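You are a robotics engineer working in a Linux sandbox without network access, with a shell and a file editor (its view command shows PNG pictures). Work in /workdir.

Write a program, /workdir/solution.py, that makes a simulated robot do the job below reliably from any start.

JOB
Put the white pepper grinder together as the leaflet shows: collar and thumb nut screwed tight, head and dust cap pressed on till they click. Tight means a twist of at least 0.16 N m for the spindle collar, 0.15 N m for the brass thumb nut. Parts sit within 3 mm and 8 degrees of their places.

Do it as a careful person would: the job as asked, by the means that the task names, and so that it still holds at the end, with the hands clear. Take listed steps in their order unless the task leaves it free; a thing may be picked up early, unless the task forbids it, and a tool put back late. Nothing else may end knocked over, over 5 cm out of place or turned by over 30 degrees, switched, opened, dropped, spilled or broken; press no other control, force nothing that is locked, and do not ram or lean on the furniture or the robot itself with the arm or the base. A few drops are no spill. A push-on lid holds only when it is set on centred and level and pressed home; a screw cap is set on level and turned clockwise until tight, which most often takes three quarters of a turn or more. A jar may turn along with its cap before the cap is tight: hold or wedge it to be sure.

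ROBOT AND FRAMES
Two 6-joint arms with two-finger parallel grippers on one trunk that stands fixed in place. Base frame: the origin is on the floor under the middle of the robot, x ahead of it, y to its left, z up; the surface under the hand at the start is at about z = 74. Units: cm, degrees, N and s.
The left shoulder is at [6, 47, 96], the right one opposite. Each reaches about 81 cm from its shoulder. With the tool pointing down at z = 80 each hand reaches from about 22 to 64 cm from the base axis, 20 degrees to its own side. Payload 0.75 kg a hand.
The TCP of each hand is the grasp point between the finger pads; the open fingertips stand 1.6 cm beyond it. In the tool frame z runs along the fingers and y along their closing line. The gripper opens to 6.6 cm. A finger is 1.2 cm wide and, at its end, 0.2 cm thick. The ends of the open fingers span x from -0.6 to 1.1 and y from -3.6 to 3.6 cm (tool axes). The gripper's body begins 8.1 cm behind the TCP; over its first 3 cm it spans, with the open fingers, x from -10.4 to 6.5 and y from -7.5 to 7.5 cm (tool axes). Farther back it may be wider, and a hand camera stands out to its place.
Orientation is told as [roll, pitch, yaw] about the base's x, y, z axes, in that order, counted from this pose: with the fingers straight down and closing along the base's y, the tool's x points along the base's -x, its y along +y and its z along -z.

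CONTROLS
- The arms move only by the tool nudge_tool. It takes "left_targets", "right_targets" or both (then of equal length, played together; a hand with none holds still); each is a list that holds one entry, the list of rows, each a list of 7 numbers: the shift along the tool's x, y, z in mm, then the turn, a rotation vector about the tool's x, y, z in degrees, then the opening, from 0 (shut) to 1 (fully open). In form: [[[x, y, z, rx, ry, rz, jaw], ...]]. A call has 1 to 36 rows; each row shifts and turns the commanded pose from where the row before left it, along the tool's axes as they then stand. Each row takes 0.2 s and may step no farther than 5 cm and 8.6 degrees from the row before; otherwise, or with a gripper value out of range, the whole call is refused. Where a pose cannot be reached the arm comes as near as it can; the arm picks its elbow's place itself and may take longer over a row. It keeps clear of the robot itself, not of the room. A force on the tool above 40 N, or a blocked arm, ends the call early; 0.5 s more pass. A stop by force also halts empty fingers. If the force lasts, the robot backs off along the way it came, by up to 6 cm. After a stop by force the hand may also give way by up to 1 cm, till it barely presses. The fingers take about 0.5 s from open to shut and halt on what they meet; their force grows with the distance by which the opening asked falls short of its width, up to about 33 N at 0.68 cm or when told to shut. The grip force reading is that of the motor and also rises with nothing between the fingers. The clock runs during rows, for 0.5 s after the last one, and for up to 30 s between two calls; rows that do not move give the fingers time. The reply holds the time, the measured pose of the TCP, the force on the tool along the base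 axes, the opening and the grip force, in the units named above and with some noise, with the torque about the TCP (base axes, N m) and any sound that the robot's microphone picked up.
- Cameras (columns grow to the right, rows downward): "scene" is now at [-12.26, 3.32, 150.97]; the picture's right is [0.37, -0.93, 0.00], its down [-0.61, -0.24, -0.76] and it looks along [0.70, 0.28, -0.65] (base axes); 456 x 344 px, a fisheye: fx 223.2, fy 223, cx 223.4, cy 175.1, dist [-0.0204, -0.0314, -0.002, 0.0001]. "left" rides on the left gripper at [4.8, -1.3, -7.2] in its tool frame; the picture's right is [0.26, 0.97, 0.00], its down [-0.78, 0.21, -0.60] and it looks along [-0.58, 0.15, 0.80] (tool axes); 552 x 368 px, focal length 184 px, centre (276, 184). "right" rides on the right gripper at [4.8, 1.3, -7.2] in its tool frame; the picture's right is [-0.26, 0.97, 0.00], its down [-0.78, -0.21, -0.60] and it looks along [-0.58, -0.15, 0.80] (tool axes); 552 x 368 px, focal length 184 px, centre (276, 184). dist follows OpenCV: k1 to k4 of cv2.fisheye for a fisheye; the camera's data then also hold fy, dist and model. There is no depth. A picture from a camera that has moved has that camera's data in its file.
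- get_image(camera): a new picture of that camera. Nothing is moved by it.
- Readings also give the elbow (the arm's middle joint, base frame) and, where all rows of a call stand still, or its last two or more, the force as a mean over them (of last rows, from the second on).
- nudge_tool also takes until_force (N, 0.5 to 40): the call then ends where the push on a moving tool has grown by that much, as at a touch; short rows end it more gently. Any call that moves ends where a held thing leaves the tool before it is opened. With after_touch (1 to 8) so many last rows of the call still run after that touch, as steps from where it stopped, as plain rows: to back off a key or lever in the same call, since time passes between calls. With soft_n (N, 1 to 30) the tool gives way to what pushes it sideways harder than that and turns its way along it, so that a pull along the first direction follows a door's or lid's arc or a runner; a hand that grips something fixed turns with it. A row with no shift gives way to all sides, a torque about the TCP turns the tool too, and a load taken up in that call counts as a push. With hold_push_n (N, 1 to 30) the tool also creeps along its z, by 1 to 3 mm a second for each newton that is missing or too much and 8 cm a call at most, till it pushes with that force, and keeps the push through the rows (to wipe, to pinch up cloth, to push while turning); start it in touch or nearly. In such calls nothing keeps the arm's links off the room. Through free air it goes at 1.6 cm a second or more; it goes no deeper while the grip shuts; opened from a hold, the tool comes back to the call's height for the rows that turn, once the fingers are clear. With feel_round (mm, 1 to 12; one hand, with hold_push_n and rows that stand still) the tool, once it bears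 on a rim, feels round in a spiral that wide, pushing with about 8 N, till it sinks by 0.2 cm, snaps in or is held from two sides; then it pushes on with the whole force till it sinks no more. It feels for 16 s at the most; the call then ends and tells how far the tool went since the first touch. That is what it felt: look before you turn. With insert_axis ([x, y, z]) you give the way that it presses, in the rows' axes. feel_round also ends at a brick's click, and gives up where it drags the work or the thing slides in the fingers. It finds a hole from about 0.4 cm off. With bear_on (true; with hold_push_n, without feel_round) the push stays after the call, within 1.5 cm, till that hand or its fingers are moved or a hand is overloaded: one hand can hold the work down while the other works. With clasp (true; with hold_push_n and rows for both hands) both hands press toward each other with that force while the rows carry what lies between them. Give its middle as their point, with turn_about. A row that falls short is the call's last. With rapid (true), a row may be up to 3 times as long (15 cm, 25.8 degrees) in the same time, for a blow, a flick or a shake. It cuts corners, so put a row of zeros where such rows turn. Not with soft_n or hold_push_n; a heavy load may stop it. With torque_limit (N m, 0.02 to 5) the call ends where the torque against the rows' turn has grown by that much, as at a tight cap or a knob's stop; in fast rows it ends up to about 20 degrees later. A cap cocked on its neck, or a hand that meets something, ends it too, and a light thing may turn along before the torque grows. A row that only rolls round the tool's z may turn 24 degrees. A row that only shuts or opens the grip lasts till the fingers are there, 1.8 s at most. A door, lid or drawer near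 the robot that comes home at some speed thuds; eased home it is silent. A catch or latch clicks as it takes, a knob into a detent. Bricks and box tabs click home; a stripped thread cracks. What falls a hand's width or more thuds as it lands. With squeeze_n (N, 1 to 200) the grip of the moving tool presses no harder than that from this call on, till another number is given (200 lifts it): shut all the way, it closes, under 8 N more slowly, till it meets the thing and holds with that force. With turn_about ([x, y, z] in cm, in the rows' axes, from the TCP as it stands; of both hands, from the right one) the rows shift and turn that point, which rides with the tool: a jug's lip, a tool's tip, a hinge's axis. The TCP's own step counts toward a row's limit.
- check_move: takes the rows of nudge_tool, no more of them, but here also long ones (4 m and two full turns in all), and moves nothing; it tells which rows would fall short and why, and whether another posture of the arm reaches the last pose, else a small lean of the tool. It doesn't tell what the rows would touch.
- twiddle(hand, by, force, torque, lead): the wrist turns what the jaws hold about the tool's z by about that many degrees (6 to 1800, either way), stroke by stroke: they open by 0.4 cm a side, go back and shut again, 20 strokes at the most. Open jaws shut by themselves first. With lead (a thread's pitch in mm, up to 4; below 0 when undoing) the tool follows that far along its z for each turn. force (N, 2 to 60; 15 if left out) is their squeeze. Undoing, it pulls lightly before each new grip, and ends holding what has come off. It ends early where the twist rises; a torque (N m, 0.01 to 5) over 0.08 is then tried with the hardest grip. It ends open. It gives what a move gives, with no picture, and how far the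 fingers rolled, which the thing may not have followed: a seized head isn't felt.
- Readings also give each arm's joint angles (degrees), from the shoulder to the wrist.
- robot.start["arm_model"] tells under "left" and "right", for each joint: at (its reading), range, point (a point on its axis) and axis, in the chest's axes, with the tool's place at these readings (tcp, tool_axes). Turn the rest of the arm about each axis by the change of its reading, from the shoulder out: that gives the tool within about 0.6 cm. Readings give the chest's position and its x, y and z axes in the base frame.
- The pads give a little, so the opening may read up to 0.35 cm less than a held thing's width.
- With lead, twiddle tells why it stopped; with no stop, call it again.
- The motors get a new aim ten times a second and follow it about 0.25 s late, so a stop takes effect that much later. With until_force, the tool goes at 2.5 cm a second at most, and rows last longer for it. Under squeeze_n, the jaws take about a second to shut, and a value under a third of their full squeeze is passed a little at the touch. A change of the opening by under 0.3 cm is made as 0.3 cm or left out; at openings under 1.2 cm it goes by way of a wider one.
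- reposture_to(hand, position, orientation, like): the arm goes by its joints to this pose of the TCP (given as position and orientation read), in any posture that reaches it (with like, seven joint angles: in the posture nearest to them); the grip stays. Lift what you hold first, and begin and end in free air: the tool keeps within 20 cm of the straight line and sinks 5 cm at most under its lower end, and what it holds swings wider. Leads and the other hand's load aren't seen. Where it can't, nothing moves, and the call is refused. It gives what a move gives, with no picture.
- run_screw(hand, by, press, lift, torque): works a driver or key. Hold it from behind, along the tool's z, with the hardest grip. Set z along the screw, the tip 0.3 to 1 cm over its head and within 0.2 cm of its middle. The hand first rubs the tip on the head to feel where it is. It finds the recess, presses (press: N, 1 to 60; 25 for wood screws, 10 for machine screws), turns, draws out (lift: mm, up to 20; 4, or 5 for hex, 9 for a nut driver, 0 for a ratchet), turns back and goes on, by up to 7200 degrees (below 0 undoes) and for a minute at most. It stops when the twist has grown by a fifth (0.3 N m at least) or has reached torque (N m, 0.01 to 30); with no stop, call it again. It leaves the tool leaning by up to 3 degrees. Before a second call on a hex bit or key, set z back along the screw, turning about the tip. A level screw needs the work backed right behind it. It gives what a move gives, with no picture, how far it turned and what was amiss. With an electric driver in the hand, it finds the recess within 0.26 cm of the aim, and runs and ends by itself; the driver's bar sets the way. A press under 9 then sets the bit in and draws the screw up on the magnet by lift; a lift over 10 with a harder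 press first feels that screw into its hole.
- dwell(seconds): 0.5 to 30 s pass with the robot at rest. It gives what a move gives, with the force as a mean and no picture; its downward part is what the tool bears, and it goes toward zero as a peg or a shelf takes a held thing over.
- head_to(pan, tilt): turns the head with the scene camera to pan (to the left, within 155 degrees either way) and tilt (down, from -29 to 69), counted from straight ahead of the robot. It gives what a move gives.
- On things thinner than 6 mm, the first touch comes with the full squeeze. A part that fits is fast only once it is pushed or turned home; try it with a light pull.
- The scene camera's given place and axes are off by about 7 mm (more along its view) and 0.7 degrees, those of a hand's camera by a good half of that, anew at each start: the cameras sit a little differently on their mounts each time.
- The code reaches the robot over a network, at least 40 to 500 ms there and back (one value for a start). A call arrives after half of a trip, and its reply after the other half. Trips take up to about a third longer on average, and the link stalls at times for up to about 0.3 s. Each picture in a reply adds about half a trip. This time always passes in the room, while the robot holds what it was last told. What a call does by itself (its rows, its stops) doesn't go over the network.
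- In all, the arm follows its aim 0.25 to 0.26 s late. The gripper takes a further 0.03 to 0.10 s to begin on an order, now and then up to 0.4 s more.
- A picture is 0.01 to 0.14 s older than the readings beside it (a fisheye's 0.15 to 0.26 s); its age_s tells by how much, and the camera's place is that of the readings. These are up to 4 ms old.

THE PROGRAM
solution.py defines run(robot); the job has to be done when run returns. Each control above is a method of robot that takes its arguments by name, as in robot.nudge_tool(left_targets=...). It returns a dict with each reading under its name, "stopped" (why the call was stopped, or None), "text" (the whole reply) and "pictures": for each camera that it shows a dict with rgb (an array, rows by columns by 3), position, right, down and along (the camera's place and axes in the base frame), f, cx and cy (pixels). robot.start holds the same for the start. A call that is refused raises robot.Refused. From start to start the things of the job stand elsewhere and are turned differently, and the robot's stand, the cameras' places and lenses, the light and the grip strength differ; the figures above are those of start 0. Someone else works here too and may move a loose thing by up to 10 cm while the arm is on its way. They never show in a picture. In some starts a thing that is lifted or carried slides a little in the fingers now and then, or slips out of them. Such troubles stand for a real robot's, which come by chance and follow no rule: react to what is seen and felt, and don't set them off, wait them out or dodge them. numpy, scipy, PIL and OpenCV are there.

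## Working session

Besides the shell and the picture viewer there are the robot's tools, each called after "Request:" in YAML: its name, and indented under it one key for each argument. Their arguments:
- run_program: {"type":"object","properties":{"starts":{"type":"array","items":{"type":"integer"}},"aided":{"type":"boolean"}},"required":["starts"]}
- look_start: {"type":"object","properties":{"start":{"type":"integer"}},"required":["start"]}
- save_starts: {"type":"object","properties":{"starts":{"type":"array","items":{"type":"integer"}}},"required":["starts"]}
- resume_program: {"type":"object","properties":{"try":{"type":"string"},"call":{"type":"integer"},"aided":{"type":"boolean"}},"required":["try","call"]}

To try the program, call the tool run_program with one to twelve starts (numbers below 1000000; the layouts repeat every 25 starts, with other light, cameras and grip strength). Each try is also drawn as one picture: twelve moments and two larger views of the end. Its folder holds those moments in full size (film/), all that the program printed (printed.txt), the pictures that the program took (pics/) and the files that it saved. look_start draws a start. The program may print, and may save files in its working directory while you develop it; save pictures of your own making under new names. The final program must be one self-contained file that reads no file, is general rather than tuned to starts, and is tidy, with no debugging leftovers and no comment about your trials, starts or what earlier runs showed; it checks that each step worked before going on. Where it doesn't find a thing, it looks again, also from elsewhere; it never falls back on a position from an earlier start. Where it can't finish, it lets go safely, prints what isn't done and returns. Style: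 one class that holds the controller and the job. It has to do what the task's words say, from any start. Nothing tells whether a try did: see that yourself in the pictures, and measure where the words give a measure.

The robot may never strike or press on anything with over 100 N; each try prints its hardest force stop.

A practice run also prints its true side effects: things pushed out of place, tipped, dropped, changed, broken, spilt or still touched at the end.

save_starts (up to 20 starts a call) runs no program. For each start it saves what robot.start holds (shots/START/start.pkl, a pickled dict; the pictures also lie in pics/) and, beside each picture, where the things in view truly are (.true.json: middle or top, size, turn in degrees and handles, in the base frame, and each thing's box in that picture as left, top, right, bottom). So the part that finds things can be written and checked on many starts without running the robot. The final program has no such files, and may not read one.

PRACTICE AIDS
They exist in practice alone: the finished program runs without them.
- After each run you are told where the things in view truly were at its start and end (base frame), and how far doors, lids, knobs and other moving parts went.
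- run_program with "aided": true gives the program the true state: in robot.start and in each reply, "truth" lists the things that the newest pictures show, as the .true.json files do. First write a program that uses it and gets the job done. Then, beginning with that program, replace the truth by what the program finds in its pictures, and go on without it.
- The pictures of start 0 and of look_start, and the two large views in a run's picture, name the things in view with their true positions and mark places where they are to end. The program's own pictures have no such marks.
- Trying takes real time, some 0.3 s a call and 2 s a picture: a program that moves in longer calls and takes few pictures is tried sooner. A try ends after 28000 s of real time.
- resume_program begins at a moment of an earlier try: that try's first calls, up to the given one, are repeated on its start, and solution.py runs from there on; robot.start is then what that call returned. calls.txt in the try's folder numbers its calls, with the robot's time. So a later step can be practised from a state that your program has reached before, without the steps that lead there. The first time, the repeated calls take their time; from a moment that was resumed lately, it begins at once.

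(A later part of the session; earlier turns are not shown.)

Request:
run_program:
  starts: [330,353,354,355,356,357,358,359,360,361,362,375]
  aided: true

```text
start 330: the program ran to its end; ended at 28 s after 12 calls; force stops 0; side effects: none; picture: runs/048_start330/film.png
truly, at the start (base frame, cm): white pepper jar middle [48.8, 2.8, 78.8], turned 168.0 degrees; cone burr middle [60.2, 28.9, 75.2], turned 89.0 degrees; ring burr middle [60.1, 20.4, 75.5], turned 89.0 degrees; spindle collar middle [52.1, 20.5, 77.7], turned 89.0 degrees; grinder head middle [52.2, -23.0, 76.2], turned 103.0 degrees; brass thumb nut middle [57.9, -30.4, 75.1], turned 103.0 degrees; dust cap middle [60.4, -21.1, 75.9], turned 103.0 degrees; teal tray middle [56.1, 24.4, 74.7], turned -91.0 degrees; purple tray middle [56.9, -26.0, 74.7], turned -77.0 degrees
truly, at the end (base frame, cm): white pepper jar middle [48.8, 2.8, 78.8], turned 168.0 degrees; coil spring middle [52.2, 29.0, 74.9], turned 89.0 degrees; cone burr middle [60.2, 28.9, 75.2], turned 89.0 degrees; ring burr middle [60.1, 20.4, 75.5], turned 89.0 degrees; spindle collar middle [52.1, 20.5, 77.7], turned 89.0 degrees; grinder head middle [52.2, -23.0, 76.2], turned 103.0 degrees; brass thumb nut middle [57.9, -30.4, 75.1], turned 103.0 degrees; dust cap middle [60.4, -21.1, 75.9], turned 103.0 degrees; purple tray middle [56.9, -26.0, 74.7], turned -77.0 degrees; teal tray middle [56.1, 24.4, 74.7], turned -91.0 degrees; leaflet middle [80.2, -2.4, 87.3], turned -90.0 degrees
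calls 12 jar 0.20 WRONG 2.6 collar 0.21 spring 0.25 cone 0.45 ring 0.53 head 0.53 nut 0.40 cap 0.55

start 353: the program ran to its end; ended at 44 s after 18 calls; force stops 0; side effects: none; picture: runs/048_start353/film.png
truly, at the start (base frame, cm): white pepper jar middle [50.1, 9.2, 78.8], turned 85.0 degrees; cone burr middle [61.9, 36.1, 75.2], turned 72.0 degrees; ring burr middle [59.3, 28.0, 75.5], turned 72.0 degrees; spindle collar middle [51.7, 30.4, 77.7], turned 72.0 degrees; grinder head middle [50.5, -12.4, 76.2], turned 88.0 degrees; brass thumb nut middle [54.1, -21.0, 75.1], turned 88.0 degrees; dust cap middle [59.0, -12.7, 75.9], turned 88.0 degrees; purple tray middle [54.3, -16.5, 74.7], turned -92.0 degrees
truly, at the end (base frame, cm): white pepper jar middle [50.1, 9.2, 78.8], turned 85.0 degrees; ring burr middle [59.3, 28.0, 75.5], turned 72.0 degrees; spindle collar middle [51.7, 30.4, 77.7], turned 72.0 degrees; grinder head middle [50.5, -12.4, 76.2], turned 88.0 degrees; brass thumb nut middle [54.1, -21.0, 75.1], turned 88.0 degrees; dust cap middle [59.0, -12.7, 75.9], turned 88.0 degrees; purple tray middle [54.3, -16.5, 74.7], turned -92.0 degrees; teal tray middle [56.7, 33.0, 74.7], turned -108.0 degrees; leaflet middle [81.0, 8.8, 87.3], turned -90.0 degrees
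calls 18 jar 0.44 collar 0.43 spring 0.45 cone 0.59 ring 0.54 head 0.62 nut 0.47 cap 0.50

start 354: the program ran to its end; ended at 25 s after 12 calls; force stops 0; side effects: none; picture: runs/048_start354/film.png
truly, at the start (base frame, cm): white pepper jar middle [54.6, -4.8, 78.8], turned 180.0 degrees; coil spring middle [51.2, 23.6, 74.9], turned 92.0 degrees; cone burr middle [59.2, 23.9, 75.2], turned 92.0 degrees; ring burr middle [59.5, 15.4, 75.5], turned 92.0 degrees; spindle collar middle [51.5, 15.1, 77.7], turned 92.0 degrees; grinder head middle [50.0, -25.4, 76.2], turned 101.0 degrees; brass thumb nut middle [55.5, -33.1, 75.1], turned 101.0 degrees; dust cap middle [58.4, -23.9, 75.9], turned 101.0 degrees; purple tray middle [54.7, -28.6, 74.7], turned -79.0 degrees; teal tray middle [55.4, 19.2, 74.7], turned -88.0 degrees
truly, at the end (base frame, cm): white pepper jar middle [54.6, -4.8, 78.8], turned 180.0 degrees; coil spring middle [51.2, 23.6, 74.9], turned 92.0 degrees; cone burr middle [59.2, 23.9, 75.2], turned 92.0 degrees; ring burr middle [59.5, 15.4, 75.5], turned 92.0 degrees; spindle collar middle [51.5, 15.1, 77.7], turned 92.0 degrees; grinder head middle [50.0, -25.4, 76.2], turned 101.0 degrees; brass thumb nut middle [55.5, -33.1, 75.1], turned 101.0 degrees; dust cap middle [58.4, -23.9, 75.9], turned 101.0 degrees; purple tray middle [54.7, -28.6, 74.7], turned -79.0 degrees; teal tray middle [55.4, 19.2, 74.7], turned -88.0 degrees; leaflet middle [79.1, -14.2, 87.3], turned -91.0 degrees
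calls 12 jar 0.31 collar 0.45 spring 0.33 cone 0.66 ring 0.61 head 0.35 nut 0.43 cap 0.43

start 355: the program ran to its end; ended at 23 s after 12 calls; force stops 0; side effects: none; picture: runs/048_start355/film.png
truly, at the start (base frame, cm): white pepper jar middle [48.8, 2.8, 78.8], turned 168.0 degrees; cone burr middle [60.2, 28.9, 75.2], turned 89.0 degrees; ring burr middle [60.1, 20.4, 75.5], turned 89.0 degrees; spindle collar middle [52.1, 20.5, 77.7], turned 89.0 degrees; grinder head middle [52.2, -23.0, 76.2], turned 103.0 degrees; dust cap middle [60.4, -21.1, 75.9], turned 103.0 degrees; teal tray middle [56.1, 24.4, 74.7], turned -91.0 degrees
truly, at the end (base frame, cm): white pepper jar middle [48.8, 2.8, 78.8], turned 168.0 degrees; coil spring middle [52.2, 29.0, 74.9], turned 89.0 degrees; cone burr middle [60.2, 28.9, 75.2], turned 89.0 degrees; ring burr middle [60.1, 20.4, 75.5], turned 89.0 degrees; spindle collar middle [52.1, 20.5, 77.7], turned 89.0 degrees; grinder head middle [52.2, -23.0, 76.2], turned 103.0 degrees; brass thumb nut middle [57.9, -30.4, 75.1], turned 103.0 degrees; dust cap middle [60.4, -21.1, 75.9], turned 103.0 degrees; purple tray middle [56.9, -26.0, 74.7], turned -77.0 degrees; teal tray middle [56.1, 24.4, 74.7], turned -91.0 degrees; leaflet middle [80.2, -2.4, 87.3], turned -90.0 degrees
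calls 12 jar 0.16 WRONG 2.8 collar 0.18 spring 0.36 cone 0.44 ring 0.47 head 0.58 nut 0.46 cap 0.56

start 356: the program ran to its end; ended at 45 s after 18 calls; force stops 0; side effects: none; picture: runs/048_start356/film.png
truly, at the start (base frame, cm): white pepper jar middle [49.6, 8.9, 78.8], turned -19.0 degrees; cone burr middle [60.2, 35.4, 75.2], turned 85.0 degrees; ring burr middle [59.4, 27.0, 75.5], turned 85.0 degrees; spindle collar middle [51.5, 27.6, 77.7], turned 85.0 degrees; grinder head middle [51.8, -13.6, 76.2], turned 95.0 degrees; brass thumb nut middle [56.5, -21.7, 75.1], turned 95.0 degrees; dust cap middle [60.2, -12.8, 75.9], turned 95.0 degrees; purple tray middle [56.1, -17.2, 74.7], turned -85.0 degrees; teal tray middle [55.8, 31.3, 74.7], turned -95.0 degrees
truly, at the end (base frame, cm): white pepper jar middle [49.6, 8.9, 78.8], turned -19.0 degrees; ring burr middle [59.4, 27.0, 75.5], turned 85.0 degrees; spindle collar middle [51.5, 27.6, 77.7], turned 85.0 degrees; grinder head middle [51.8, -13.6, 76.2], turned 95.0 degrees; brass thumb nut middle [56.5, -21.7, 75.1], turned 95.0 degrees; dust cap middle [60.2, -12.8, 75.9], turned 95.0 degrees; purple tray middle [56.1, -17.2, 74.7], turned -85.0 degrees; teal tray middle [55.8, 31.3, 74.7], turned -95.0 degrees; leaflet middle [80.8, -1.5, 87.3], turned -93.0 degrees
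calls 18 jar 0.46 collar 0.30 spring 0.40 cone 0.47 ring 0.64 head 0.58 nut 0.38 cap 0.40

start 357: the program ran to its end; ended at 34 s after 15 calls; force stops 0; side effects: none; picture: runs/048_start357/film.png
truly, at the start (base frame, cm): white pepper jar middle [55.7, 3.5, 78.8], turned 169.0 degrees; cone burr middle [61.4, 27.6, 75.2], turned 76.0 degrees; ring burr middle [59.3, 19.3, 75.5], turned 76.0 degrees; spindle collar middle [51.5, 21.3, 77.7], turned 76.0 degrees; grinder head middle [50.3, -22.7, 76.2], turned 91.0 degrees; brass thumb nut middle [54.4, -31.2, 75.1], turned 91.0 degrees; dust cap middle [58.8, -22.6, 75.9], turned 91.0 degrees; teal tray middle [56.4, 24.2, 74.7], turned -104.0 degrees
truly, at the end (base frame, cm): white pepper jar middle [55.7, 3.5, 78.8], turned 169.0 degrees; cone burr middle [61.4, 27.6, 75.2], turned 76.0 degrees; ring burr middle [59.3, 19.3, 75.5], turned 76.0 degrees; spindle collar middle [51.5, 21.3, 77.7], turned 76.0 degrees; grinder head middle [50.3, -22.7, 76.2], turned 91.0 degrees; brass thumb nut middle [54.4, -31.2, 75.1], turned 91.0 degrees; dust cap middle [58.8, -22.6, 75.9], turned 91.0 degrees; purple tray middle [54.3, -26.7, 74.7], turned -89.0 degrees; teal tray middle [56.4, 24.2, 74.7], turned -104.0 degrees; leaflet middle [81.3, -6.0, 87.3], turned -88.0 degrees
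calls 15 jar 0.35 collar 0.41 spring 0.35 cone 0.58 ring 0.47 head 0.35 nut 0.49 cap 0.51

start 358: the program ran to its end; ended at 34 s after 15 calls; force stops 0; side effects: none; picture: runs/048_start358/film.png
truly, at the start (base frame, cm): white pepper jar middle [57.3, -2.9, 78.8], turned -79.0 degrees; coil spring middle [52.7, 35.3, 74.9], turned 76.0 degrees; cone burr middle [60.5, 33.4, 75.2], turned 76.0 degrees; ring burr middle [58.5, 25.1, 75.5], turned 76.0 degrees; spindle collar middle [50.7, 27.1, 77.7], turned 76.0 degrees; grinder head middle [50.6, -17.0, 76.2], turned 93.0 degrees; brass thumb nut middle [55.0, -25.2, 75.1], turned 93.0 degrees; dust cap middle [59.1, -16.5, 75.9], turned 93.0 degrees; teal tray middle [55.5, 30.0, 74.7], turned -104.0 degrees; purple tray middle [54.8, -20.7, 74.7], turned -87.0 degrees
truly, at the end (base frame, cm): white pepper jar middle [57.3, -2.9, 78.8], turned -79.0 degrees; ring burr middle [58.5, 25.1, 75.5], turned 76.0 degrees; spindle collar middle [50.7, 27.1, 77.7], turned 76.0 degrees; grinder head middle [50.6, -17.0, 76.2], turned 93.0 degrees; brass thumb nut middle [55.0, -25.2, 75.1], turned 93.0 degrees; dust cap middle [59.1, -16.5, 75.9], turned 93.0 degrees; purple tray middle [54.8, -20.7, 74.7], turned -87.0 degrees; teal tray middle [55.5, 30.0, 74.7], turned -104.0 degrees; leaflet middle [81.7, 4.5, 87.3], turned -93.0 degrees
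calls 15 jar 0.34 collar 0.36 spring 0.33 cone 0.57 ring 0.50 head 0.54 nut 0.36 cap 0.62

start 359: the program ran to its end; ended at 43 s after 18 calls; force stops 0; side effects: none; picture: runs/048_start359/film.png
truly, at the start (base frame, cm): white pepper jar middle [57.1, -0.7, 78.8], turned -96.0 degrees; cone burr middle [62.0, 36.8, 75.2], turned 65.0 degrees; ring burr middle [58.3, 29.1, 75.5], turned 65.0 degrees; spindle collar middle [51.1, 32.6, 77.7], turned 65.0 degrees; grinder head middle [52.0, -12.9, 76.2], turned 92.0 degrees; brass thumb nut middle [56.4, -21.2, 75.1], turned 92.0 degrees; dust cap middle [60.5, -12.5, 75.9], turned 92.0 degrees; purple tray middle [56.2, -16.7, 74.7], turned -88.0 degrees
truly, at the end (base frame, cm): white pepper jar middle [57.1, -0.7, 78.8], turned -96.0 degrees; ring burr middle [58.3, 29.1, 75.5], turned 65.0 degrees; spindle collar middle [51.1, 32.6, 77.7], turned 65.0 degrees; grinder head middle [52.0, -12.9, 76.2], turned 92.0 degrees; brass thumb nut middle [56.4, -21.2, 75.1], turned 92.0 degrees; dust cap middle [60.5, -12.5, 75.9], turned 92.0 degrees; purple tray middle [56.2, -16.7, 74.7], turned -88.0 degrees; teal tray middle [56.4, 34.5, 74.7], turned -115.0 degrees; leaflet middle [81.9, 6.2, 87.3], turned -88.0 degrees
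calls 18 jar 0.38 collar 0.43 spring 0.37 cone 0.45 ring 0.49 head 0.39 nut 0.47 cap 0.49

start 360: the program ran to its end; ended at 33 s after 15 calls; force stops 0; side effects: none; picture: runs/048_start360/film.png
truly, at the start (base frame, cm): white pepper jar middle [61.0, 8.2, 78.8], turned 67.0 degrees; coil spring middle [52.7, 36.4, 74.9], turned 82.0 degrees; cone burr middle [60.6, 35.3, 75.2], turned 82.0 degrees; ring burr middle [59.4, 26.9, 75.5], turned 82.0 degrees; spindle collar middle [51.5, 28.0, 77.7], turned 82.0 degrees; grinder head middle [52.3, -9.6, 76.2], turned 73.0 degrees; brass thumb nut middle [53.7, -18.9, 75.1], turned 73.0 degrees; dust cap middle [60.5, -12.1, 75.9], turned 73.0 degrees; teal tray middle [56.0, 31.4, 74.7], turned -98.0 degrees; purple tray middle [55.0, -14.6, 74.7], turned -107.0 degrees
truly, at the end (base frame, cm): white pepper jar middle [61.0, 8.2, 78.8], turned 67.0 degrees; cone burr middle [60.6, 35.3, 75.2], turned 82.0 degrees; ring burr middle [59.4, 26.9, 75.5], turned 82.0 degrees; spindle collar middle [51.5, 28.0, 77.7], turned 82.0 degrees; grinder head middle [52.3, -9.6, 76.2], turned 73.0 degrees; brass thumb nut middle [53.7, -18.9, 75.1], turned 73.0 degrees; dust cap middle [60.5, -12.1, 75.9], turned 73.0 degrees; purple tray middle [55.0, -14.6, 74.7], turned -107.0 degrees; teal tray middle [56.0, 31.4, 74.7], turned -98.0 degrees; leaflet middle [81.3, 7.9, 87.3], turned -88.0 degrees
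calls 15 jar 0.49 collar 0.34 spring 0.39 cone 0.42 ring 0.53 head 0.39 nut 0.40 cap 0.32

start 361: the program ran to its end; ended at 33 s after 15 calls; force stops 0; side effects: none; picture: runs/048_start361/film.png
truly, at the start (base frame, cm): white pepper jar middle [58.5, 12.7, 78.8], turned 124.0 degrees; coil spring middle [55.0, 38.8, 74.9], turned 68.0 degrees; cone burr middle [62.4, 35.9, 75.2], turned 68.0 degrees; ring burr middle [59.3, 28.0, 75.5], turned 68.0 degrees; spindle collar middle [51.8, 30.9, 77.7], turned 68.0 degrees; grinder head middle [52.0, -13.4, 76.2], turned 96.0 degrees; brass thumb nut middle [56.9, -21.4, 75.1], turned 96.0 degrees; dust cap middle [60.5, -12.5, 75.9], turned 96.0 degrees; purple tray middle [56.4, -17.0, 74.7], turned -84.0 degrees; teal tray middle [57.0, 33.2, 74.7], turned -112.0 degrees
truly, at the end (base frame, cm): white pepper jar middle [58.5, 12.7, 78.8], turned 124.0 degrees; ring burr middle [59.3, 28.0, 75.5], turned 68.0 degrees; spindle collar middle [51.8, 30.9, 77.7], turned 68.0 degrees; grinder head middle [52.0, -13.4, 76.2], turned 96.0 degrees; brass thumb nut middle [56.9, -21.4, 75.1], turned 96.0 degrees; dust cap middle [60.5, -12.5, 75.9], turned 96.0 degrees; purple tray middle [56.4, -17.0, 74.7], turned -84.0 degrees; teal tray middle [57.0, 33.2, 74.7], turned -112.0 degrees; leaflet middle [82.3, 9.7, 87.3], turned -90.0 degrees
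calls 15 jar 0.32 collar 0.45 spring 0.38 cone 0.49 ring 0.66 head 0.35 nut 0.36 cap 0.38

start 362: the program ran to its end; ended at 31 s after 15 calls; force stops 0; side effects: none; picture: runs/048_start362/film.png
truly, at the start (base frame, cm): white pepper jar middle [62.0, 6.7, 78.8], turned 139.0 degrees; coil spring middle [51.8, 28.9, 74.9], turned 88.0 degrees; cone burr middle [59.8, 28.7, 75.2], turned 88.0 degrees; ring burr middle [59.5, 20.2, 75.5], turned 88.0 degrees; spindle collar middle [51.5, 20.4, 77.7], turned 88.0 degrees; grinder head middle [51.6, -23.2, 76.2], turned 91.0 degrees; brass thumb nut middle [55.8, -31.6, 75.1], turned 91.0 degrees; dust cap middle [60.1, -23.0, 75.9], turned 91.0 degrees; teal tray middle [55.7, 24.3, 74.7], turned -92.0 degrees
truly, at the end (base frame, cm): white pepper jar middle [62.0, 6.7, 78.8], turned 139.0 degrees; cone burr middle [59.8, 28.7, 75.2], turned 88.0 degrees; ring burr middle [59.5, 20.2, 75.5], turned 88.0 degrees; spindle collar middle [51.5, 20.4, 77.7], turned 88.0 degrees; grinder head middle [51.6, -23.2, 76.2], turned 91.0 degrees; brass thumb nut middle [55.8, -31.6, 75.1], turned 91.0 degrees; dust cap middle [60.1, -23.0, 75.9], turned 91.0 degrees; teal tray middle [55.7, 24.3, 74.7], turned -92.0 degrees; purple tray middle [55.7, -27.1, 74.7], turned -89.0 degrees; leaflet middle [81.3, -6.8, 87.3], turned -89.0 degrees
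calls 15 jar 0.43 collar 0.37 spring 0.32 cone 0.65 ring 0.57 head 0.51 nut 0.36 cap 0.44

start 375: the program ran to its end; ended at 25 s after 12 calls; force stops 0; side effects: none; picture: runs/048_start375/film.png
truly, at the start (base frame, cm): white pepper jar middle [47.6, -5.7, 78.8], turned 24.0 degrees; coil spring middle [54.1, 26.9, 74.9], turned 74.0 degrees; cone burr middle [61.8, 24.7, 75.2], turned 74.0 degrees; ring burr middle [59.4, 16.5, 75.5], turned 74.0 degrees; spindle collar middle [51.8, 18.7, 77.7], turned 74.0 degrees; grinder head middle [54.3, -23.6, 76.2], turned 105.0 degrees; brass thumb nut middle [60.3, -30.8, 75.1], turned 105.0 degrees; dust cap middle [62.5, -21.4, 75.9], turned 105.0 degrees; purple tray middle [59.2, -26.4, 74.7], turned -75.0 degrees; teal tray middle [56.7, 21.4, 74.7], turned -106.0 degrees
truly, at the end (base frame, cm): white pepper jar middle [47.6, -5.7, 78.8], turned 24.0 degrees; coil spring middle [54.1, 26.9, 74.9], turned 74.0 degrees; cone burr middle [61.8, 24.7, 75.2], turned 74.0 degrees; ring burr middle [59.4, 16.5, 75.5], turned 74.0 degrees; spindle collar middle [51.8, 18.7, 77.7], turned 74.0 degrees; grinder head middle [54.3, -23.6, 76.2], turned 105.0 degrees; brass thumb nut middle [60.3, -30.8, 75.1], turned 105.0 degrees; dust cap middle [62.5, -21.4, 75.9], turned 105.0 degrees; purple tray middle [59.2, -26.4, 74.7], turned -75.0 degrees; teal tray middle [56.7, 21.4, 74.7], turned -106.0 degrees; leaflet middle [83.0, -1.5, 87.3], turned -90.0 degrees
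calls 12 jar 0.39 collar 0.44 spring 0.39 cone 0.54 ring 0.67 head 0.60 nut 0.44 cap 0.53
```

```bash
cd /workdir; ls; ls dev; wc -l dev/p*.py; cat dev/build.py
```

```text
dev
dev_bak030
dev_bak034
dev_bak035
dev_bak039
dev_bak045
pics
runs
shots
solution.py
start0
at.py
ba.py
base.py
build.py
core.py
e1.py
e2.py
e3.py
e4.py
e5.py
fing.pkl
fing.py
fing2.py
full.py
gal.py
gt.py
hook.py
jl.py
ld.py
mont.py
off.py
old
p0.py
p1.py
p2.py
p3.py
p4.py
res.py
slides.py
sn.py
snap.py
sub.py
t1.py
t10.py
t2.py
t3.py
t4.py
t5.py
t6.py
t7.py
t8.py
t9.py
tail.py
tr.py
util.py
vm.py
x1.py
x10.py
x11.py
x12.py
x13.py
x14.py
x16.py
x2.py
x3.py
x31.py
x35.py
x36.py
x37.py
x38.py
x39.py
x4.py
x40.py
x41.py
x42.py
x5.py
x6.py
x7.py
x8.py
x9.py
xl.py
  109 dev/p0.py
  412 dev/p1.py
  457 dev/p2.py
  521 dev/p3.py
  359 dev/p4.py
 1858 total
import sys,os
D='/workdir/dev/'
rd=lambda n: open(D+n+'.py').read()
core=rd('p1').replace('#@SHAPES\n',rd('p0')+'\n')+''.join(rd(p) for p in ('p2','p3','p4') if os.path.exists(D+p+'.py'))
open(D+'core.py','w').write(core)
if len(sys.argv)>1:
    open('/workdir/solution.py','w').write(core+(rd('tail') if sys.argv[1]=='final' else rd('hook')+''.join(rd(a) for a in sys.argv[1:])))
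```

```bash
cd /workdir; python dev/build.py final; wc solution.py; sed -n 1,530p solution.py
```

```text
 1862 11129 94761 solution.py
"""Assembles the pepper grinder: jar, collar, spring, cone, ring, head, nut, cap.

Units are cm, degrees, N and N m. Frames are 4 x 4 matrices. The arms' readings
are a few degrees off, so one Kalman filter holds the calibration of both arms and
cameras together with the places of all parts; it is fed with the edges that the
hand cameras see.
"""
import cv2
import numpy as np
from scipy.spatial import ConvexHull
from scipy.spatial.transform import Rotation

HANDS = ("left", "right")
SIDE = {"left": 1, "right": -1}
OTHER = {"left": "right", "right": "left"}
JOINTS = [0, 1, 3, 4, 5, 6]  # of the seven readings, those that move
RAD = np.pi / 180
TOOL_DOWN = np.diag([-1.0, 1.0, -1.0])
FULL_OPENING = 6.6

# Standard deviations of each arm's calibration terms before anything is seen.
CALIBRATION = {
    "base": [0.6, 0.6, 0.6, 0.4, 0.4, 0.4],
    "joint": [0.5, 0.5, 0.5, 2.5, 2.5, 2.5],
    "sag": [0.4, 0.4, 0.6],
    "local": [0.08, 0.08, 0.08, 0.2, 0.2, 0.2],
    "mount": [0.5, 0.5, 0.5, 0.45, 0.45, 0.45],
}
# The left camera in its tool frame; the right one is its mirror image.
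CAMERA_PLACE = np.array([4.83, -1.28, -7.25])
CAMERA_AXES = np.array([[0.2565, 0.9666, 0], [-0.7757, 0.206, -0.5966], [-0.5767, 0.1528, 0.8025]])

# A joint rests at its aim + middle -/+ half, by the way it came.
PLAY_MIDDLE = [0, 1.4, 0.35, 0, 0.1, 0]
PLAY_HALF = [0.12, 1.22, 0.47, 0.15, 0.25, 0.12]
STIFFNESS = np.array([0.6, 3.0, 2.6, 0.15, 0.45, 0.15])  # N m a degree

# The finger on the tool's +y side, with y counted from its inner face: the corners of
# its hull, and the edges that its camera sees, each with a count of points.
FINGER_HULL = [(0.92, 0.0, 1.62), (-0.15, -0.03, 1.58), (0.92, 0.2, 1.65), (-0.15, 0.25, 1.6),
               (2.1, 0.53, -3.9), (2.15, 2.9, -3.9), (-2.2, 0.5, -4.0), (-2.2, 3.0, -4.0),
               (2.1, 0.8, -8.0), (2.1, 3.2, -8.0), (-3.0, 0.8, -8.0), (-3.0, 3.2, -8.0)]
FINGER_EDGES = [((0.9, 0.02, 1.55), (-0.067, 0.002, 1.482), 5),
                ((-0.067, 0.002, 1.482), (-2.066, 0.546, -4.0), 20),
                ((0.863, 0.154, 1.6), (1.611, 1.683, -2.0), 14)]
# Boxes that enclose a finger and the rest of the hand, in tool axes.
FINGER_BOXES = [((-0.6, 0, 0), (1.1, 0.9, 1.6)), ((-1.4, 0, -2), (1.8, 1.9, 0)), ((-3, 0, -8.1), (3.8, 3.2, -2))]
BODY_BOXES = [((-3.5, -7.5, -13), (3.8, 7.5, -8.1)), ((-10.4, -2.5, -14), (0, 2.5, -8.1)),
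              ((0, -3.2, -11), (6.5, 3.2, -6.2)), ((-3.5, -3.5, -24), (3.5, 3.5, -13))]
# The middle of the pads along the tool's x, and their end along its z.
PAD_MIDDLE = 0.35
FINGERTIP = 1.6

# Heights over the floor, and the places that the hands work at.
TABLE = 74.0
TRAY_FLOOR = 74.4
TRAY_RIM = 75.4
CRUISE = 94.0
WORK_SPOT = np.array([33.0, 0.0, TABLE])
ROBOT_FRONT = np.mgrid[17.5:18, -60:60:1.5, 76:85:2].reshape(3, -1).T
PLAN = np.moveaxis(np.mgrid[21:76:0.3, -60:60:0.3], 0, -1)
# For the left hand, and mirrored for the right: where to set a part down, and where to look.
FREE_SPOTS = [(33, 19), (32, 24), (30, 15), (30, 29), (27, 21), (36, 15)]
SEARCH_PLACES = [(55, 24), (54, 4), (60, 34), (40, 18), (30, 6), (66, 12), (27, 24), (42, 38), (62, 50), (26, 44)]
# Height, lean and distance of a hand that looks for the stack, and of one that watches it.
LOOKOUT = (20, 20, 15)
WATCH = (12.5, 60, 10)

# The parts in the leaflet's order. Each is a body of revolution with an outline of (radius, height).
# rings: the corners that show as circles; sides: the corners at which a side that shows begins;
# patch: radius and height of its patch of colour; grain: size of its texture.
SHAPES = {
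    "jar": dict(
        outline=[(0, 0.42), (2.17, 0.42), (2.24, 7.7), (0, 7.7)],
        rings=[1, 2], sides=[1], patch=(2.5, 5.5), grain=0.13),
    "collar": dict(
        outline=[(0, 0), (2.5, 0), (2.51, 1.92), (2.0, 1.98), (2.03, 2.63), (1.12, 2.72), (1.16, 2.97),
                 (0.27, 3.0), (0.27, 6.7), (0, 6.7)],
        rings=[1, 2, 4, 6, 8], sides=[1, 3, 7], patch=(2.5, 1.5)),
    "spring": dict(
        outline=[(0.5, 0.02), (0.59, 0.02), (0.59, 0.95), (0.5, 0.95)],
        coils=[(0.46, 0.05), (0.6, 0.28), (0.6, 0.5), (0.6, 0.72), (0.46, 0.92)],
        rings=[1, 2], sides=[1], patch=(0.65, 0.5), grain=0.06),
    "cone": dict(
        outline=[(0.43, 0), (0.85, 0), (1.1, 0.75), (1.08, 1.6), (0.31, 1.6), (0.31, 0.5), (0.43, 0.5)],
        rings=[0, 1, 3, 4], sides=[1, 2], patch=(1.1, 1.0)),
    "ring": dict(
        outline=[(1.32, 0), (1.75, 0), (1.75, 2.2), (1.32, 2.2)],
        rings=[0, 1, 2, 3], sides=[1], patch=(1.75, 1.1)),
    "head": dict(
        outline=[(2.18, 0), (2.48, 0), (2.52, 2.52), (2.27, 2.6), (2.2, 3.55), (1.33, 3.58), (1.33, 3.2), (2.0, 3.2)],
        rings=[0, 1, 2, 4, 5], sides=[1, 3], patch=(2.5, 1.9)),
    "nut": dict(
        outline=[(0.34, 0.03), (1.22, 0.03), (1.23, 1.13), (0.9, 1.52), (0, 1.52), (0, 1.1), (0.34, 1.1)],
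        rings=[0, 1, 2, 3], sides=[1], patch=(1.2, 0.8)),
    "cap": dict(
        outline=[(2.41, 0), (2.6, 0), (2.6, 3.02), (0, 3.02), (0, 2.85), (2.41, 2.85)],
        rings=[0, 1, 2, 5], sides=[1], patch=(2.6, 1.8)),
}
# The tilts at which a part can lie once it has fallen over.
TILTS = {"jar": (), "collar": (90, 115), "spring": (90,), "cone": (73, 90, 180), "ring": (90,),
         "head": (90, 180), "nut": (90, 180), "cap": (90, 180)}

# Parts that are easy to tell are sought first. The least marks of a sighting follow.
SEARCH_ORDER = ("head", "nut", "collar", "jar", "ring", "cone", "cap", "spring")
LEAST_SCORE = dict.fromkeys(SHAPES, 0.27) | {"jar": 0.16, "collar": 0.15, "spring": 0.22}
LEAST_QUALITY = dict.fromkeys(SHAPES, 0.33) | {"jar": 0.13, "collar": 0.25, "spring": 0.26}
LEAST_CLARITY = dict.fromkeys(SHAPES, 0.14) | {"spring": 0.08}
LEAST_AGREEMENT = 0.18
LEAST_CORNS = 0.18

# Width at the grip, least height of the fingertips over the part's lowest point, how far
# behind the tips the part's axis crosses the pads, and the height of its waist.
GRIPS = {"jar": (5.0, 4.6, 1.2, 5.0), "collar": (5.0, 0.4, 0.6, 1.0), "spring": (1.3, 0.2, 0.4, 0.5),
         "cone": (2.2, 0.4, 0.6, 1.0), "ring": (3.5, 0.4, 0.6, 1.1), "head": (5.0, 0.5, 0.7, 1.3),
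         "nut": (2.4, 0.25, 0.4, 0.6), "cap": (5.2, 0.6, 0.7, 1.5)}
# Leans of the hand by preference: for a small part, for the jar, and for a part to be turned over.
LEANS = (20, 25, 30, 12, 38, 0, 46, -15, -30)
JAR_LEANS = (45, 52, 40, 60, 68, 76)
TUMBLE_LEANS = (46, -38, 30, -20, 15, 0)
FLAT_ENDED = ("cone", "nut")
# Spread of a slide in the fingers.
SLIDE = np.array([0.15, 0.02, 0.15, 0.7, 3.0, 0])

# Heights of a part's foot over the jar's: where it comes to rest by itself, and where it is home.
HEIGHTS = {"collar": (9.1, 8.28), "spring": (11.35, 11.35), "cone": (12.45, 12.45), "ring": (11.15, 11.15),
           "head": (10.8, 10.28), "nut": (14.58, 13.98), "cap": (13.1, 12.88)}
# Heights of the edges that a part's foot has to pass on its way down.
SPINDLE_TOP = 15.0
ENTRIES = {"collar": [9.75], "spring": [SPINDLE_TOP], "cone": [SPINDLE_TOP], "ring": [SPINDLE_TOP],
           "head": [SPINDLE_TOP, 10.95], "nut": [SPINDLE_TOP], "cap": [15.55, 13.9]}
# How far a part on the stack may seem off in height, and tilted.
SLACK = {"collar": (0.3, 5), "spring": (0.7, 18), "cone": (0.35, 8), "ring": (0.35, 6),
         "head": (0.3, 2.3), "nut": (0.3, 5), "cap": (0.3, 5)}
# Swing of the hand for each look at a part on the stack, and how much more may be amiss by then.
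SECOND_LOOKS = [(None, [0, 0, 0.1, 0, 0, 0]), (25, [0, 0, 0.4, 2, 2, 0]),
                (-25, [0.1, 0.1, 0.8, 3, 3, 0]), (0, [0.3, 0.3, 1.5, 8, 8, 0])]
# Opening of the fingers that press a snap fit home from above.
SNAP_FITS = {"head": 3.3, "cap": 2.6}
# Degrees of one stroke of the wrist, and of all strokes at the most.
THREADS = {"collar": (140, 1300), "nut": (290, 3400)}
# A thread is tight at the firm twist, or when three strokes have reached the least one.
FIRM_TWIST = 0.27
LEAST_TWIST = 0.17
# Seconds after which no new step is begun.
PATIENCE = 3600


def turn(vector):
    """Rotation matrix of a rotation vector in degrees."""
    return cv2.Rodrigues(np.asarray(vector, float) * RAD)[0]


def turn_vector(matrix):
    return Rotation.from_matrix(matrix).as_rotvec(degrees=True)


def frame(position=(0, 0, 0), axes=np.eye(3)):
    matrix = np.eye(4)
    matrix[:3, :3], matrix[:3, 3] = axes, position
    return matrix


def small_motion(six):
    return frame(six[:3], turn(six[3:]))


def inverse(matrix):
    return frame(-matrix[:3, :3].T @ matrix[:3, 3], matrix[:3, :3].T)


def carry(matrix, points):
    return np.asarray(points) @ matrix[:3, :3].T + matrix[:3, 3]


def shifted(matrix, shift):
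    return frame(shift) @ matrix


def twists(matrix):
    """World twists of unit shifts along, and turns about, the axes of a frame."""
    axes = matrix[:3, :3]
    moments = np.cross(matrix[:3, 3], axes.T).T
    return np.block([[axes, moments * RAD], [np.zeros((3, 3)), axes * RAD]])


def leaning(position, yaw, lean):
    """Tool frame whose fingers lean from straight down toward the heading yaw."""
    return frame(position, turn([0, 0, yaw]) @ turn([0, -lean, 0]) @ TOOL_DOWN)


def unit(vectors):
    return vectors / (np.linalg.norm(vectors, axis=-1, keepdims=True) + 1e-9)


def wrapped(angle):
    return (angle + 180) % 360 - 180


def ramp(values, low, high):
    return np.clip((values - low) / (high - low), 0, 1)


def circle(radius, height, count):
    angles = np.linspace(0, 2 * np.pi, count, endpoint=False)
    return np.c_[radius * np.cos(angles), radius * np.sin(angles), np.full(count, height)]


def disc(radius):
    return cv2.getStructuringElement(cv2.MORPH_ELLIPSE, (2 * radius + 1,) * 2)


def length(name):
    return max(height for _, height in SHAPES[name]["outline"])


def lowest(name, pose):
    """Height of a part's lowest point."""
    radius, height = np.transpose(SHAPES[name]["outline"])
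    return pose[2, 3] + ((height - height.min()) * pose[2, 2] - radius * np.hypot(*pose[:2, 2])).min()


def faces(name):
    """Points on a part's faces, in its own frame."""
    outline = np.array(SHAPES[name]["outline"], float)
    pairs = [(a, b) for a, b in zip(outline, np.roll(outline, -1, 0)) if a[0] + b[0] > 0.6]
    rings = [a + share * (b - a) for a, b in pairs for share in (0.25, 0.75)]
    return np.vstack([circle(radius, height, int(6 + 6 * radius)) for radius, height in rings])


def waist(name, pose):
    return carry(pose, [0, 0, GRIPS[name][3]])


def ground_under(name, pose):
    return np.r_[waist(name, pose)[:2], lowest(name, pose)]


def resting(name, place, tilt=0, yaw=0):
    """Pose of a part that rests on the ground, its waist over a place and its top tilted toward yaw."""
    pose = frame(axes=turn([0, 0, yaw]) @ turn([0, tilt, 0]))
    return shifted(pose, place - ground_under(name, pose))


def tilt_and_yaw(pose):
    """Undoes the turn in resting()."""
    return np.arccos(pose[2, 2].clip(-1, 1)) / RAD, np.arctan2(pose[1, 2], pose[0, 2]) / RAD


def level(pose):
    return abs(pose[2, 2]) > 0.98


def lying(pose):
    return abs(pose[2, 2]) < 0.5


def on_ground(pose, slack):
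    """Spread of a pose that stands, lies or is propped up, and may be shifted and turned like that."""
    if level(pose):
        return [slack, slack, 0.02, 0.1, 0.1, 0]
    if lying(pose):
        return [0.05, slack, slack, 25 * slack, 2, 0]
    return [slack, slack, slack / 2, 14 * slack, 14 * slack, 0]


def yaw_and_lean(tool):
    """Undoes leaning()."""
    yaw = np.arctan2(-tool[0, 1], tool[1, 1]) / RAD
    ahead, _, up = turn([0, 0, -yaw]) @ tool[:3, 2]
    return yaw, np.arctan2(ahead, -up) / RAD


def project(view, points):
    """Pixels of points in the camera's frame, and which of them lie in the picture."""
    pixels = points[..., :2] / points[..., 2:].clip(0.1) * view["f"] + view["centre"]
    inside = (pixels > 4) & (pixels < np.array(view["rgb"].shape[1::-1]) - 5)
    return pixels, inside.all(-1) & (points[..., 2] > 1)


def sample(image, pixels):
    grid = np.asarray(pixels, np.float32).reshape(len(pixels), -1, 2)
    values = cv2.remap(image, grid, None, cv2.INTER_LINEAR, borderMode=cv2.BORDER_REPLICATE)
    return values.reshape(pixels.shape[:-1] + image.shape[2:])


class GrinderAssembly:
    """The controller of both arms, and the job. A step that fails raises RuntimeError."""

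    def __init__(self, robot):
        self.robot = robot
        self.reading = start = robot.start
        self.sounds, self.done = [], []

        # The filter's state: the calibration of each arm, and a small motion of each part.
        self.slots, spread = {}, []
        for key, values in ([((h, k), v) for h in HANDS for k, v in CALIBRATION.items()]
                            + [(name, [0] * 6) for name in SHAPES]):
            self.slots[key] = slice(len(spread), len(spread) + len(values))
            spread += values
        self.state = np.zeros(len(spread))
        self.cov = np.diag(np.square(spread))

        # The arms and their cameras.
        self.model = {h: self.read_model(h) for h in HANDS}
        self.joints = {h: self.read_joints(h, self.read_pose(h)) for h in HANDS}
        self.aim = {h: self.read_pose(h) for h in HANDS}
        self.opening = {h: start[h + "_grip_width"] for h in HANDS}
        self.play = {h: np.array([PLAY_MIDDLE, PLAY_HALF]) for h in HANDS}
        self.lens = {}
        for hand in HANDS:
            mirror = np.array([1, SIDE[hand], 1])
            axes = CAMERA_AXES * mirror * np.array([[SIDE[hand]], [1], [1]])
            self.lens[hand] = frame(CAMERA_PLACE * mirror, Rotation.from_matrix(axes.T).as_matrix())
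        self.seen_at = dict(self.joints)
        self.white = {}
        self.finger = ConvexHull(FINGER_HULL).equations

        # A part is anchored to its parent: a hand, the jar or, with None, the table.
        # The place of a lost part is not known; an unsure one may have fallen over.
        self.parent, self.anchor, self.fallen, self.sighted = {}, {}, {}, {}
        self.lost, self.unsure, self.decoys, self.setbacks = set(), set(), [], 0
        self.rims = np.zeros(PLAN.shape[:2], bool)
        self.solid = {}
        for name, shape in SHAPES.items():
            corners = [(r if r else -1, z + 0.5) for r, z in shape["outline"]]
            solid = cv2.fillPoly(np.zeros((550, 150), np.uint8), [np.int32(np.round(np.multiply(corners, 50)))], 1)
            self.solid[name] = cv2.erode(solid, np.ones((3, 3), np.uint8))

    # ------------------------------------------------------------ kinematics

    def read_model(self, hand):
        """The axes of an arm's joints and its tool frame, in the base frame."""
        model = self.reading["arm_model"][hand]
        chest = frame(self.reading["chest position"], np.transpose(self.reading["chest axes"]))
        axes = Rotation.from_matrix(np.transpose(model["tool_axes"])).as_matrix()
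        return {"at": np.array(model["at"])[JOINTS],
                "range": np.array(model["range"])[JOINTS],
                "point": carry(chest, model["point"])[JOINTS],
                "axis": unit(np.array(model["axis"])[JOINTS] @ chest[:3, :3].T),
                "tool": chest @ frame(model["tcp"], axes)}

    def read_pose(self, hand):
        axes = Rotation.from_euler("xyz", self.reading[hand + "_orientation"], degrees=True)
        return frame(self.reading[hand + "_position"], axes.as_matrix() @ TOOL_DOWN)

    def read_joints(self, hand, pose):
        """The joint readings, refined with the more finely read pose."""
        return self.joints_for(hand, pose, np.array(self.reading[hand + "_joint angles"])[JOINTS])

    def chain(self, hand, joints, base=np.eye(4)):
        """Tool frame of the nominal arm and the world twists of its joints."""
        model, link = self.model[hand], base
        axes, points = [], []
        for axis, point, angle in zip(model["axis"], model["point"], joints - model["at"]):
            axes.append(link[:3, :3] @ axis)
            points.append(carry(link, point))
            rotation = turn(axis * angle)
            link = link @ frame(point - rotation @ point, rotation)
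        return link @ model["tool"], np.hstack([np.cross(points, axes), axes]).T * RAD

    def joints_for(self, hand, pose, joints):
        """Joint angles near the given ones at which the arm reads this pose."""
        for _ in range(4):
            tool, jacobian = self.chain(hand, joints)
            jacobian[:3] += np.cross(jacobian[3:].T, tool[:3, 3]).T
            jacobian[3:] *= 20
            miss = np.r_[pose[:3, 3] - tool[:3, 3], 20 * RAD * turn_vector(pose[:3, :3] @ tool[:3, :3].T)]
            joints = joints + np.linalg.solve(jacobian.T @ jacobian + 2e-3 * np.eye(6), jacobian.T @ miss)
        return joints

    def term(self, *key):
        return self.state[self.slots[key]]

    def calibrated(self, hand, joints):
        """True tool frame, its twists per joint and its twists per term of the state."""
        shoulder = frame(self.model[hand]["point"][1])
        base = shoulder @ small_motion(self.term(hand, "base")) @ inverse(shoulder)
        pitches = np.array([joints[1], joints[1] + joints[2] - 90, joints[1] + joints[2] + joints[4] - 90])
        loads = np.array([np.sin(pitches[0] * RAD), np.cos(pitches[1] * RAD), np.cos(pitches[2] * RAD)])
        bent = joints + self.term(hand, "joint")
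        bent[[1, 2, 4]] += loads * self.term(hand, "sag")
        tool, per_joint = self.chain(hand, bent, base)
        tool = tool @ small_motion(self.term(hand, "local"))
        per_term = np.zeros((6, len(self.state)))
        per_term[:, self.slots[hand, "base"]] = twists(shoulder)
        per_term[:, self.slots[hand, "joint"]] = per_joint
        per_term[:, self.slots[hand, "sag"]] = per_joint[:, [1, 2, 4]] * loads
        per_term[:, self.slots[hand, "local"]] = twists(tool)
        return tool, per_joint, per_term

    def tool(self, hand):
        return self.calibrated(hand, self.joints[hand])[0]

    def solve(self, hand, pose, joints, offset=np.eye(4)):
        """Joint angles that bring tool @ offset to the pose, or None.

        Near a straight wrist the heading gives way, so that the forearm does not spin.
        """
        low, high = self.model[hand]["range"].T + [[4], [-4]]
        weights = np.array([1, 1, 1, 20, 20, 2])
        for _ in range(40):
            tool, jacobian, _ = self.calibrated(hand, joints)
            place = tool @ offset
            jacobian[:3] += np.cross(jacobian[3:].T, place[:3, 3]).T
            miss = np.r_[pose[:3, 3] - place[:3, 3], RAD * turn_vector(pose[:3, :3] @ place[:3, :3].T)]
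            calm = RAD * np.exp(-(joints[4] / 18) ** 2)
            rows = np.vstack([jacobian * weights[:, None], calm * np.eye(6)[3]])
            miss = np.r_[miss * weights, -calm * joints[3]]
            step = np.linalg.solve(rows.T @ rows + 2e-5 * np.eye(6), rows.T @ miss)
            largest = np.abs(step).max()
            joints = np.clip(joints + step * 15 / max(15, largest), low, high)
            if largest < 0.01:
                break
        return joints if np.abs(miss[:5]).max() < 0.15 else None

    def heading(self, hand, point):
        """Direction from the shoulder to a point."""
        x, y = np.asarray(point)[:2] - self.model[hand]["point"][1][:2]
        return np.arctan2(y, x) / RAD

    # ---------------------------------------------------------------- motion

    def call(self, control, **arguments):
        """Runs a control of the robot, and keeps its readings and what was heard."""
        self.reading = getattr(self.robot, control)(**arguments)
        for hand in HANDS:
            self.joints[hand] = self.read_joints(hand, self.read_pose(hand))
        self.sounds += [line for line in self.reading["text"].splitlines() if line.startswith("heard")]
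        return self.reading

    def send(self, hand, aims, settle=2, **options):
        """Leads the commanded pose through the aims; tells whether it was stopped on the way."""
        rows, jaw = [], float(np.clip(self.opening[hand] / FULL_OPENING, 0, 1))
        for aim in aims:
            step = inverse(self.aim[hand]) @ aim
            vector = turn_vector(step[:3, :3])
            count = int(max(np.linalg.norm(step[:3, 3]) / 4.5, np.linalg.norm(vector) / 8)) + 1
            for i in range(count):
                shift = turn(-vector * i / count) @ step[:3, 3] * 10
                rows.append((np.r_[shift, vector] / count).tolist() + [jaw])
            self.aim[hand] = aim
        rows += [[0, 0, 0, 0, 0, 0, jaw]] * settle
        for first in range(0, len(rows), 36):
            reply = self.call("nudge_tool", **{hand + "_targets": [rows[first:first + 36]]}, **options)
            if reply["stopped"]:
                self.aim[hand] = self.read_pose(hand)
                break
            if "out of reach" in reply["text"]:
                self.sync(hand)
                break
        self.check_grip(hand)
        return bool(reply["stopped"]) or "out of reach" in reply["text"]

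    def reposture(self, hand, pose, joints):
        """Goes by the joints to a commanded pose; tells whether the robot agreed to."""
        angles = Rotation.from_matrix(pose[:3, :3] @ TOOL_DOWN).as_euler("xyz", degrees=True)
        try:
            self.call("reposture_to", hand=hand, position=pose[:3, 3].tolist(), orientation=angles.tolist(),
                      like=np.insert(joints, 2, 0).tolist())
        except self.robot.Refused:
            return False
        self.aim[hand] = self.read_pose(hand) if self.reading["stopped"] else pose
        return True

    def sync(self, hand):
        """Makes the commanded pose the one that is read."""
        self.aim[hand] = self.read_pose(hand)
        self.reposture(hand, self.aim[hand], self.joints[hand])

    def path(self, hand, pose, step, offset):
        """Joint angles along the straight way from here to the pose."""
        joints = self.joints[hand]
        here = self.tool(hand) @ offset
        shift, vector = pose[:3, 3] - here[:3, 3], turn_vector(pose[:3, :3] @ here[:3, :3].T)
        count = int(max(np.linalg.norm(shift) / step, np.linalg.norm(vector) / 6)) + 1
        path = []
        for share in np.arange(1, count + 1) / count:
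            between = frame(here[:3, 3] + share * shift, turn(share * vector) @ here[:3, :3])
            joints = self.solve(hand, between, joints, offset)
            if joints is None:
                raise RuntimeError(f"the {hand} hand cannot reach {np.round(pose[:3, 3])}")
            path.append(joints)
        return path

    def follow(self, hand, path, learn=True, **options):
        """Follows a joint path, aiming each joint ahead by its play."""
        middle, half = self.play[hand]
        held = self.joints[hand]
        aimed = self.joints_for(hand, self.aim[hand], held)
        aims, travel = [], np.zeros(6)
        for joints in path:
            moves = np.abs(joints - held) > 0.03
            way = np.sign(joints - held)
            travel = np.where(moves, np.where(way * travel > 0, travel, 0) + joints - held, travel)
            aimed = np.where(moves, joints - middle + way * half, aimed)
            held = np.where(moves, joints, held)
            aims.append(self.chain(hand, aimed)[0])
        stopped = self.send(hand, aims, **options)
        if learn and not stopped:
            miss = np.clip(self.joints[hand] - held, -1, 1) * (travel != 0)
            middle += 0.45 * miss
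            half -= 0.04 * miss * np.sign(travel)
        return stopped

    def move(self, hand, pose, step=2.0, within=None, offset=np.eye(4)):
        """Moves tool @ offset straight to the pose through free air, correcting until within reach."""
        for _ in range(4):
            stopped = self.follow(hand, self.path(hand, pose, step, offset))
            miss = np.linalg.norm((self.tool(hand) @ offset - pose)[:3, 3])
            if stopped:
                step = min(step, 0.7)
            elif within is None or miss < within:
                return
        if miss > 1:
            raise RuntimeError(f"the {hand} hand does not get to {np.round(pose[:3, 3])}")

    def set_opening(self, hand, width, **options):
        self.opening[hand] = width
        self.send(hand, [], settle=3, **options)
        return self.reading[hand + "_grip_width"]

    # -------------------------------------------------------------- estimates

    def thing(self, name):
        """Frame of a part or of a tool, and its twists per term of the state."""
        if name in HANDS:
            tool, _, per_term = self.calibrated(name, self.joints[name])
            return tool, per_term
        if self.parent[name]:
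```

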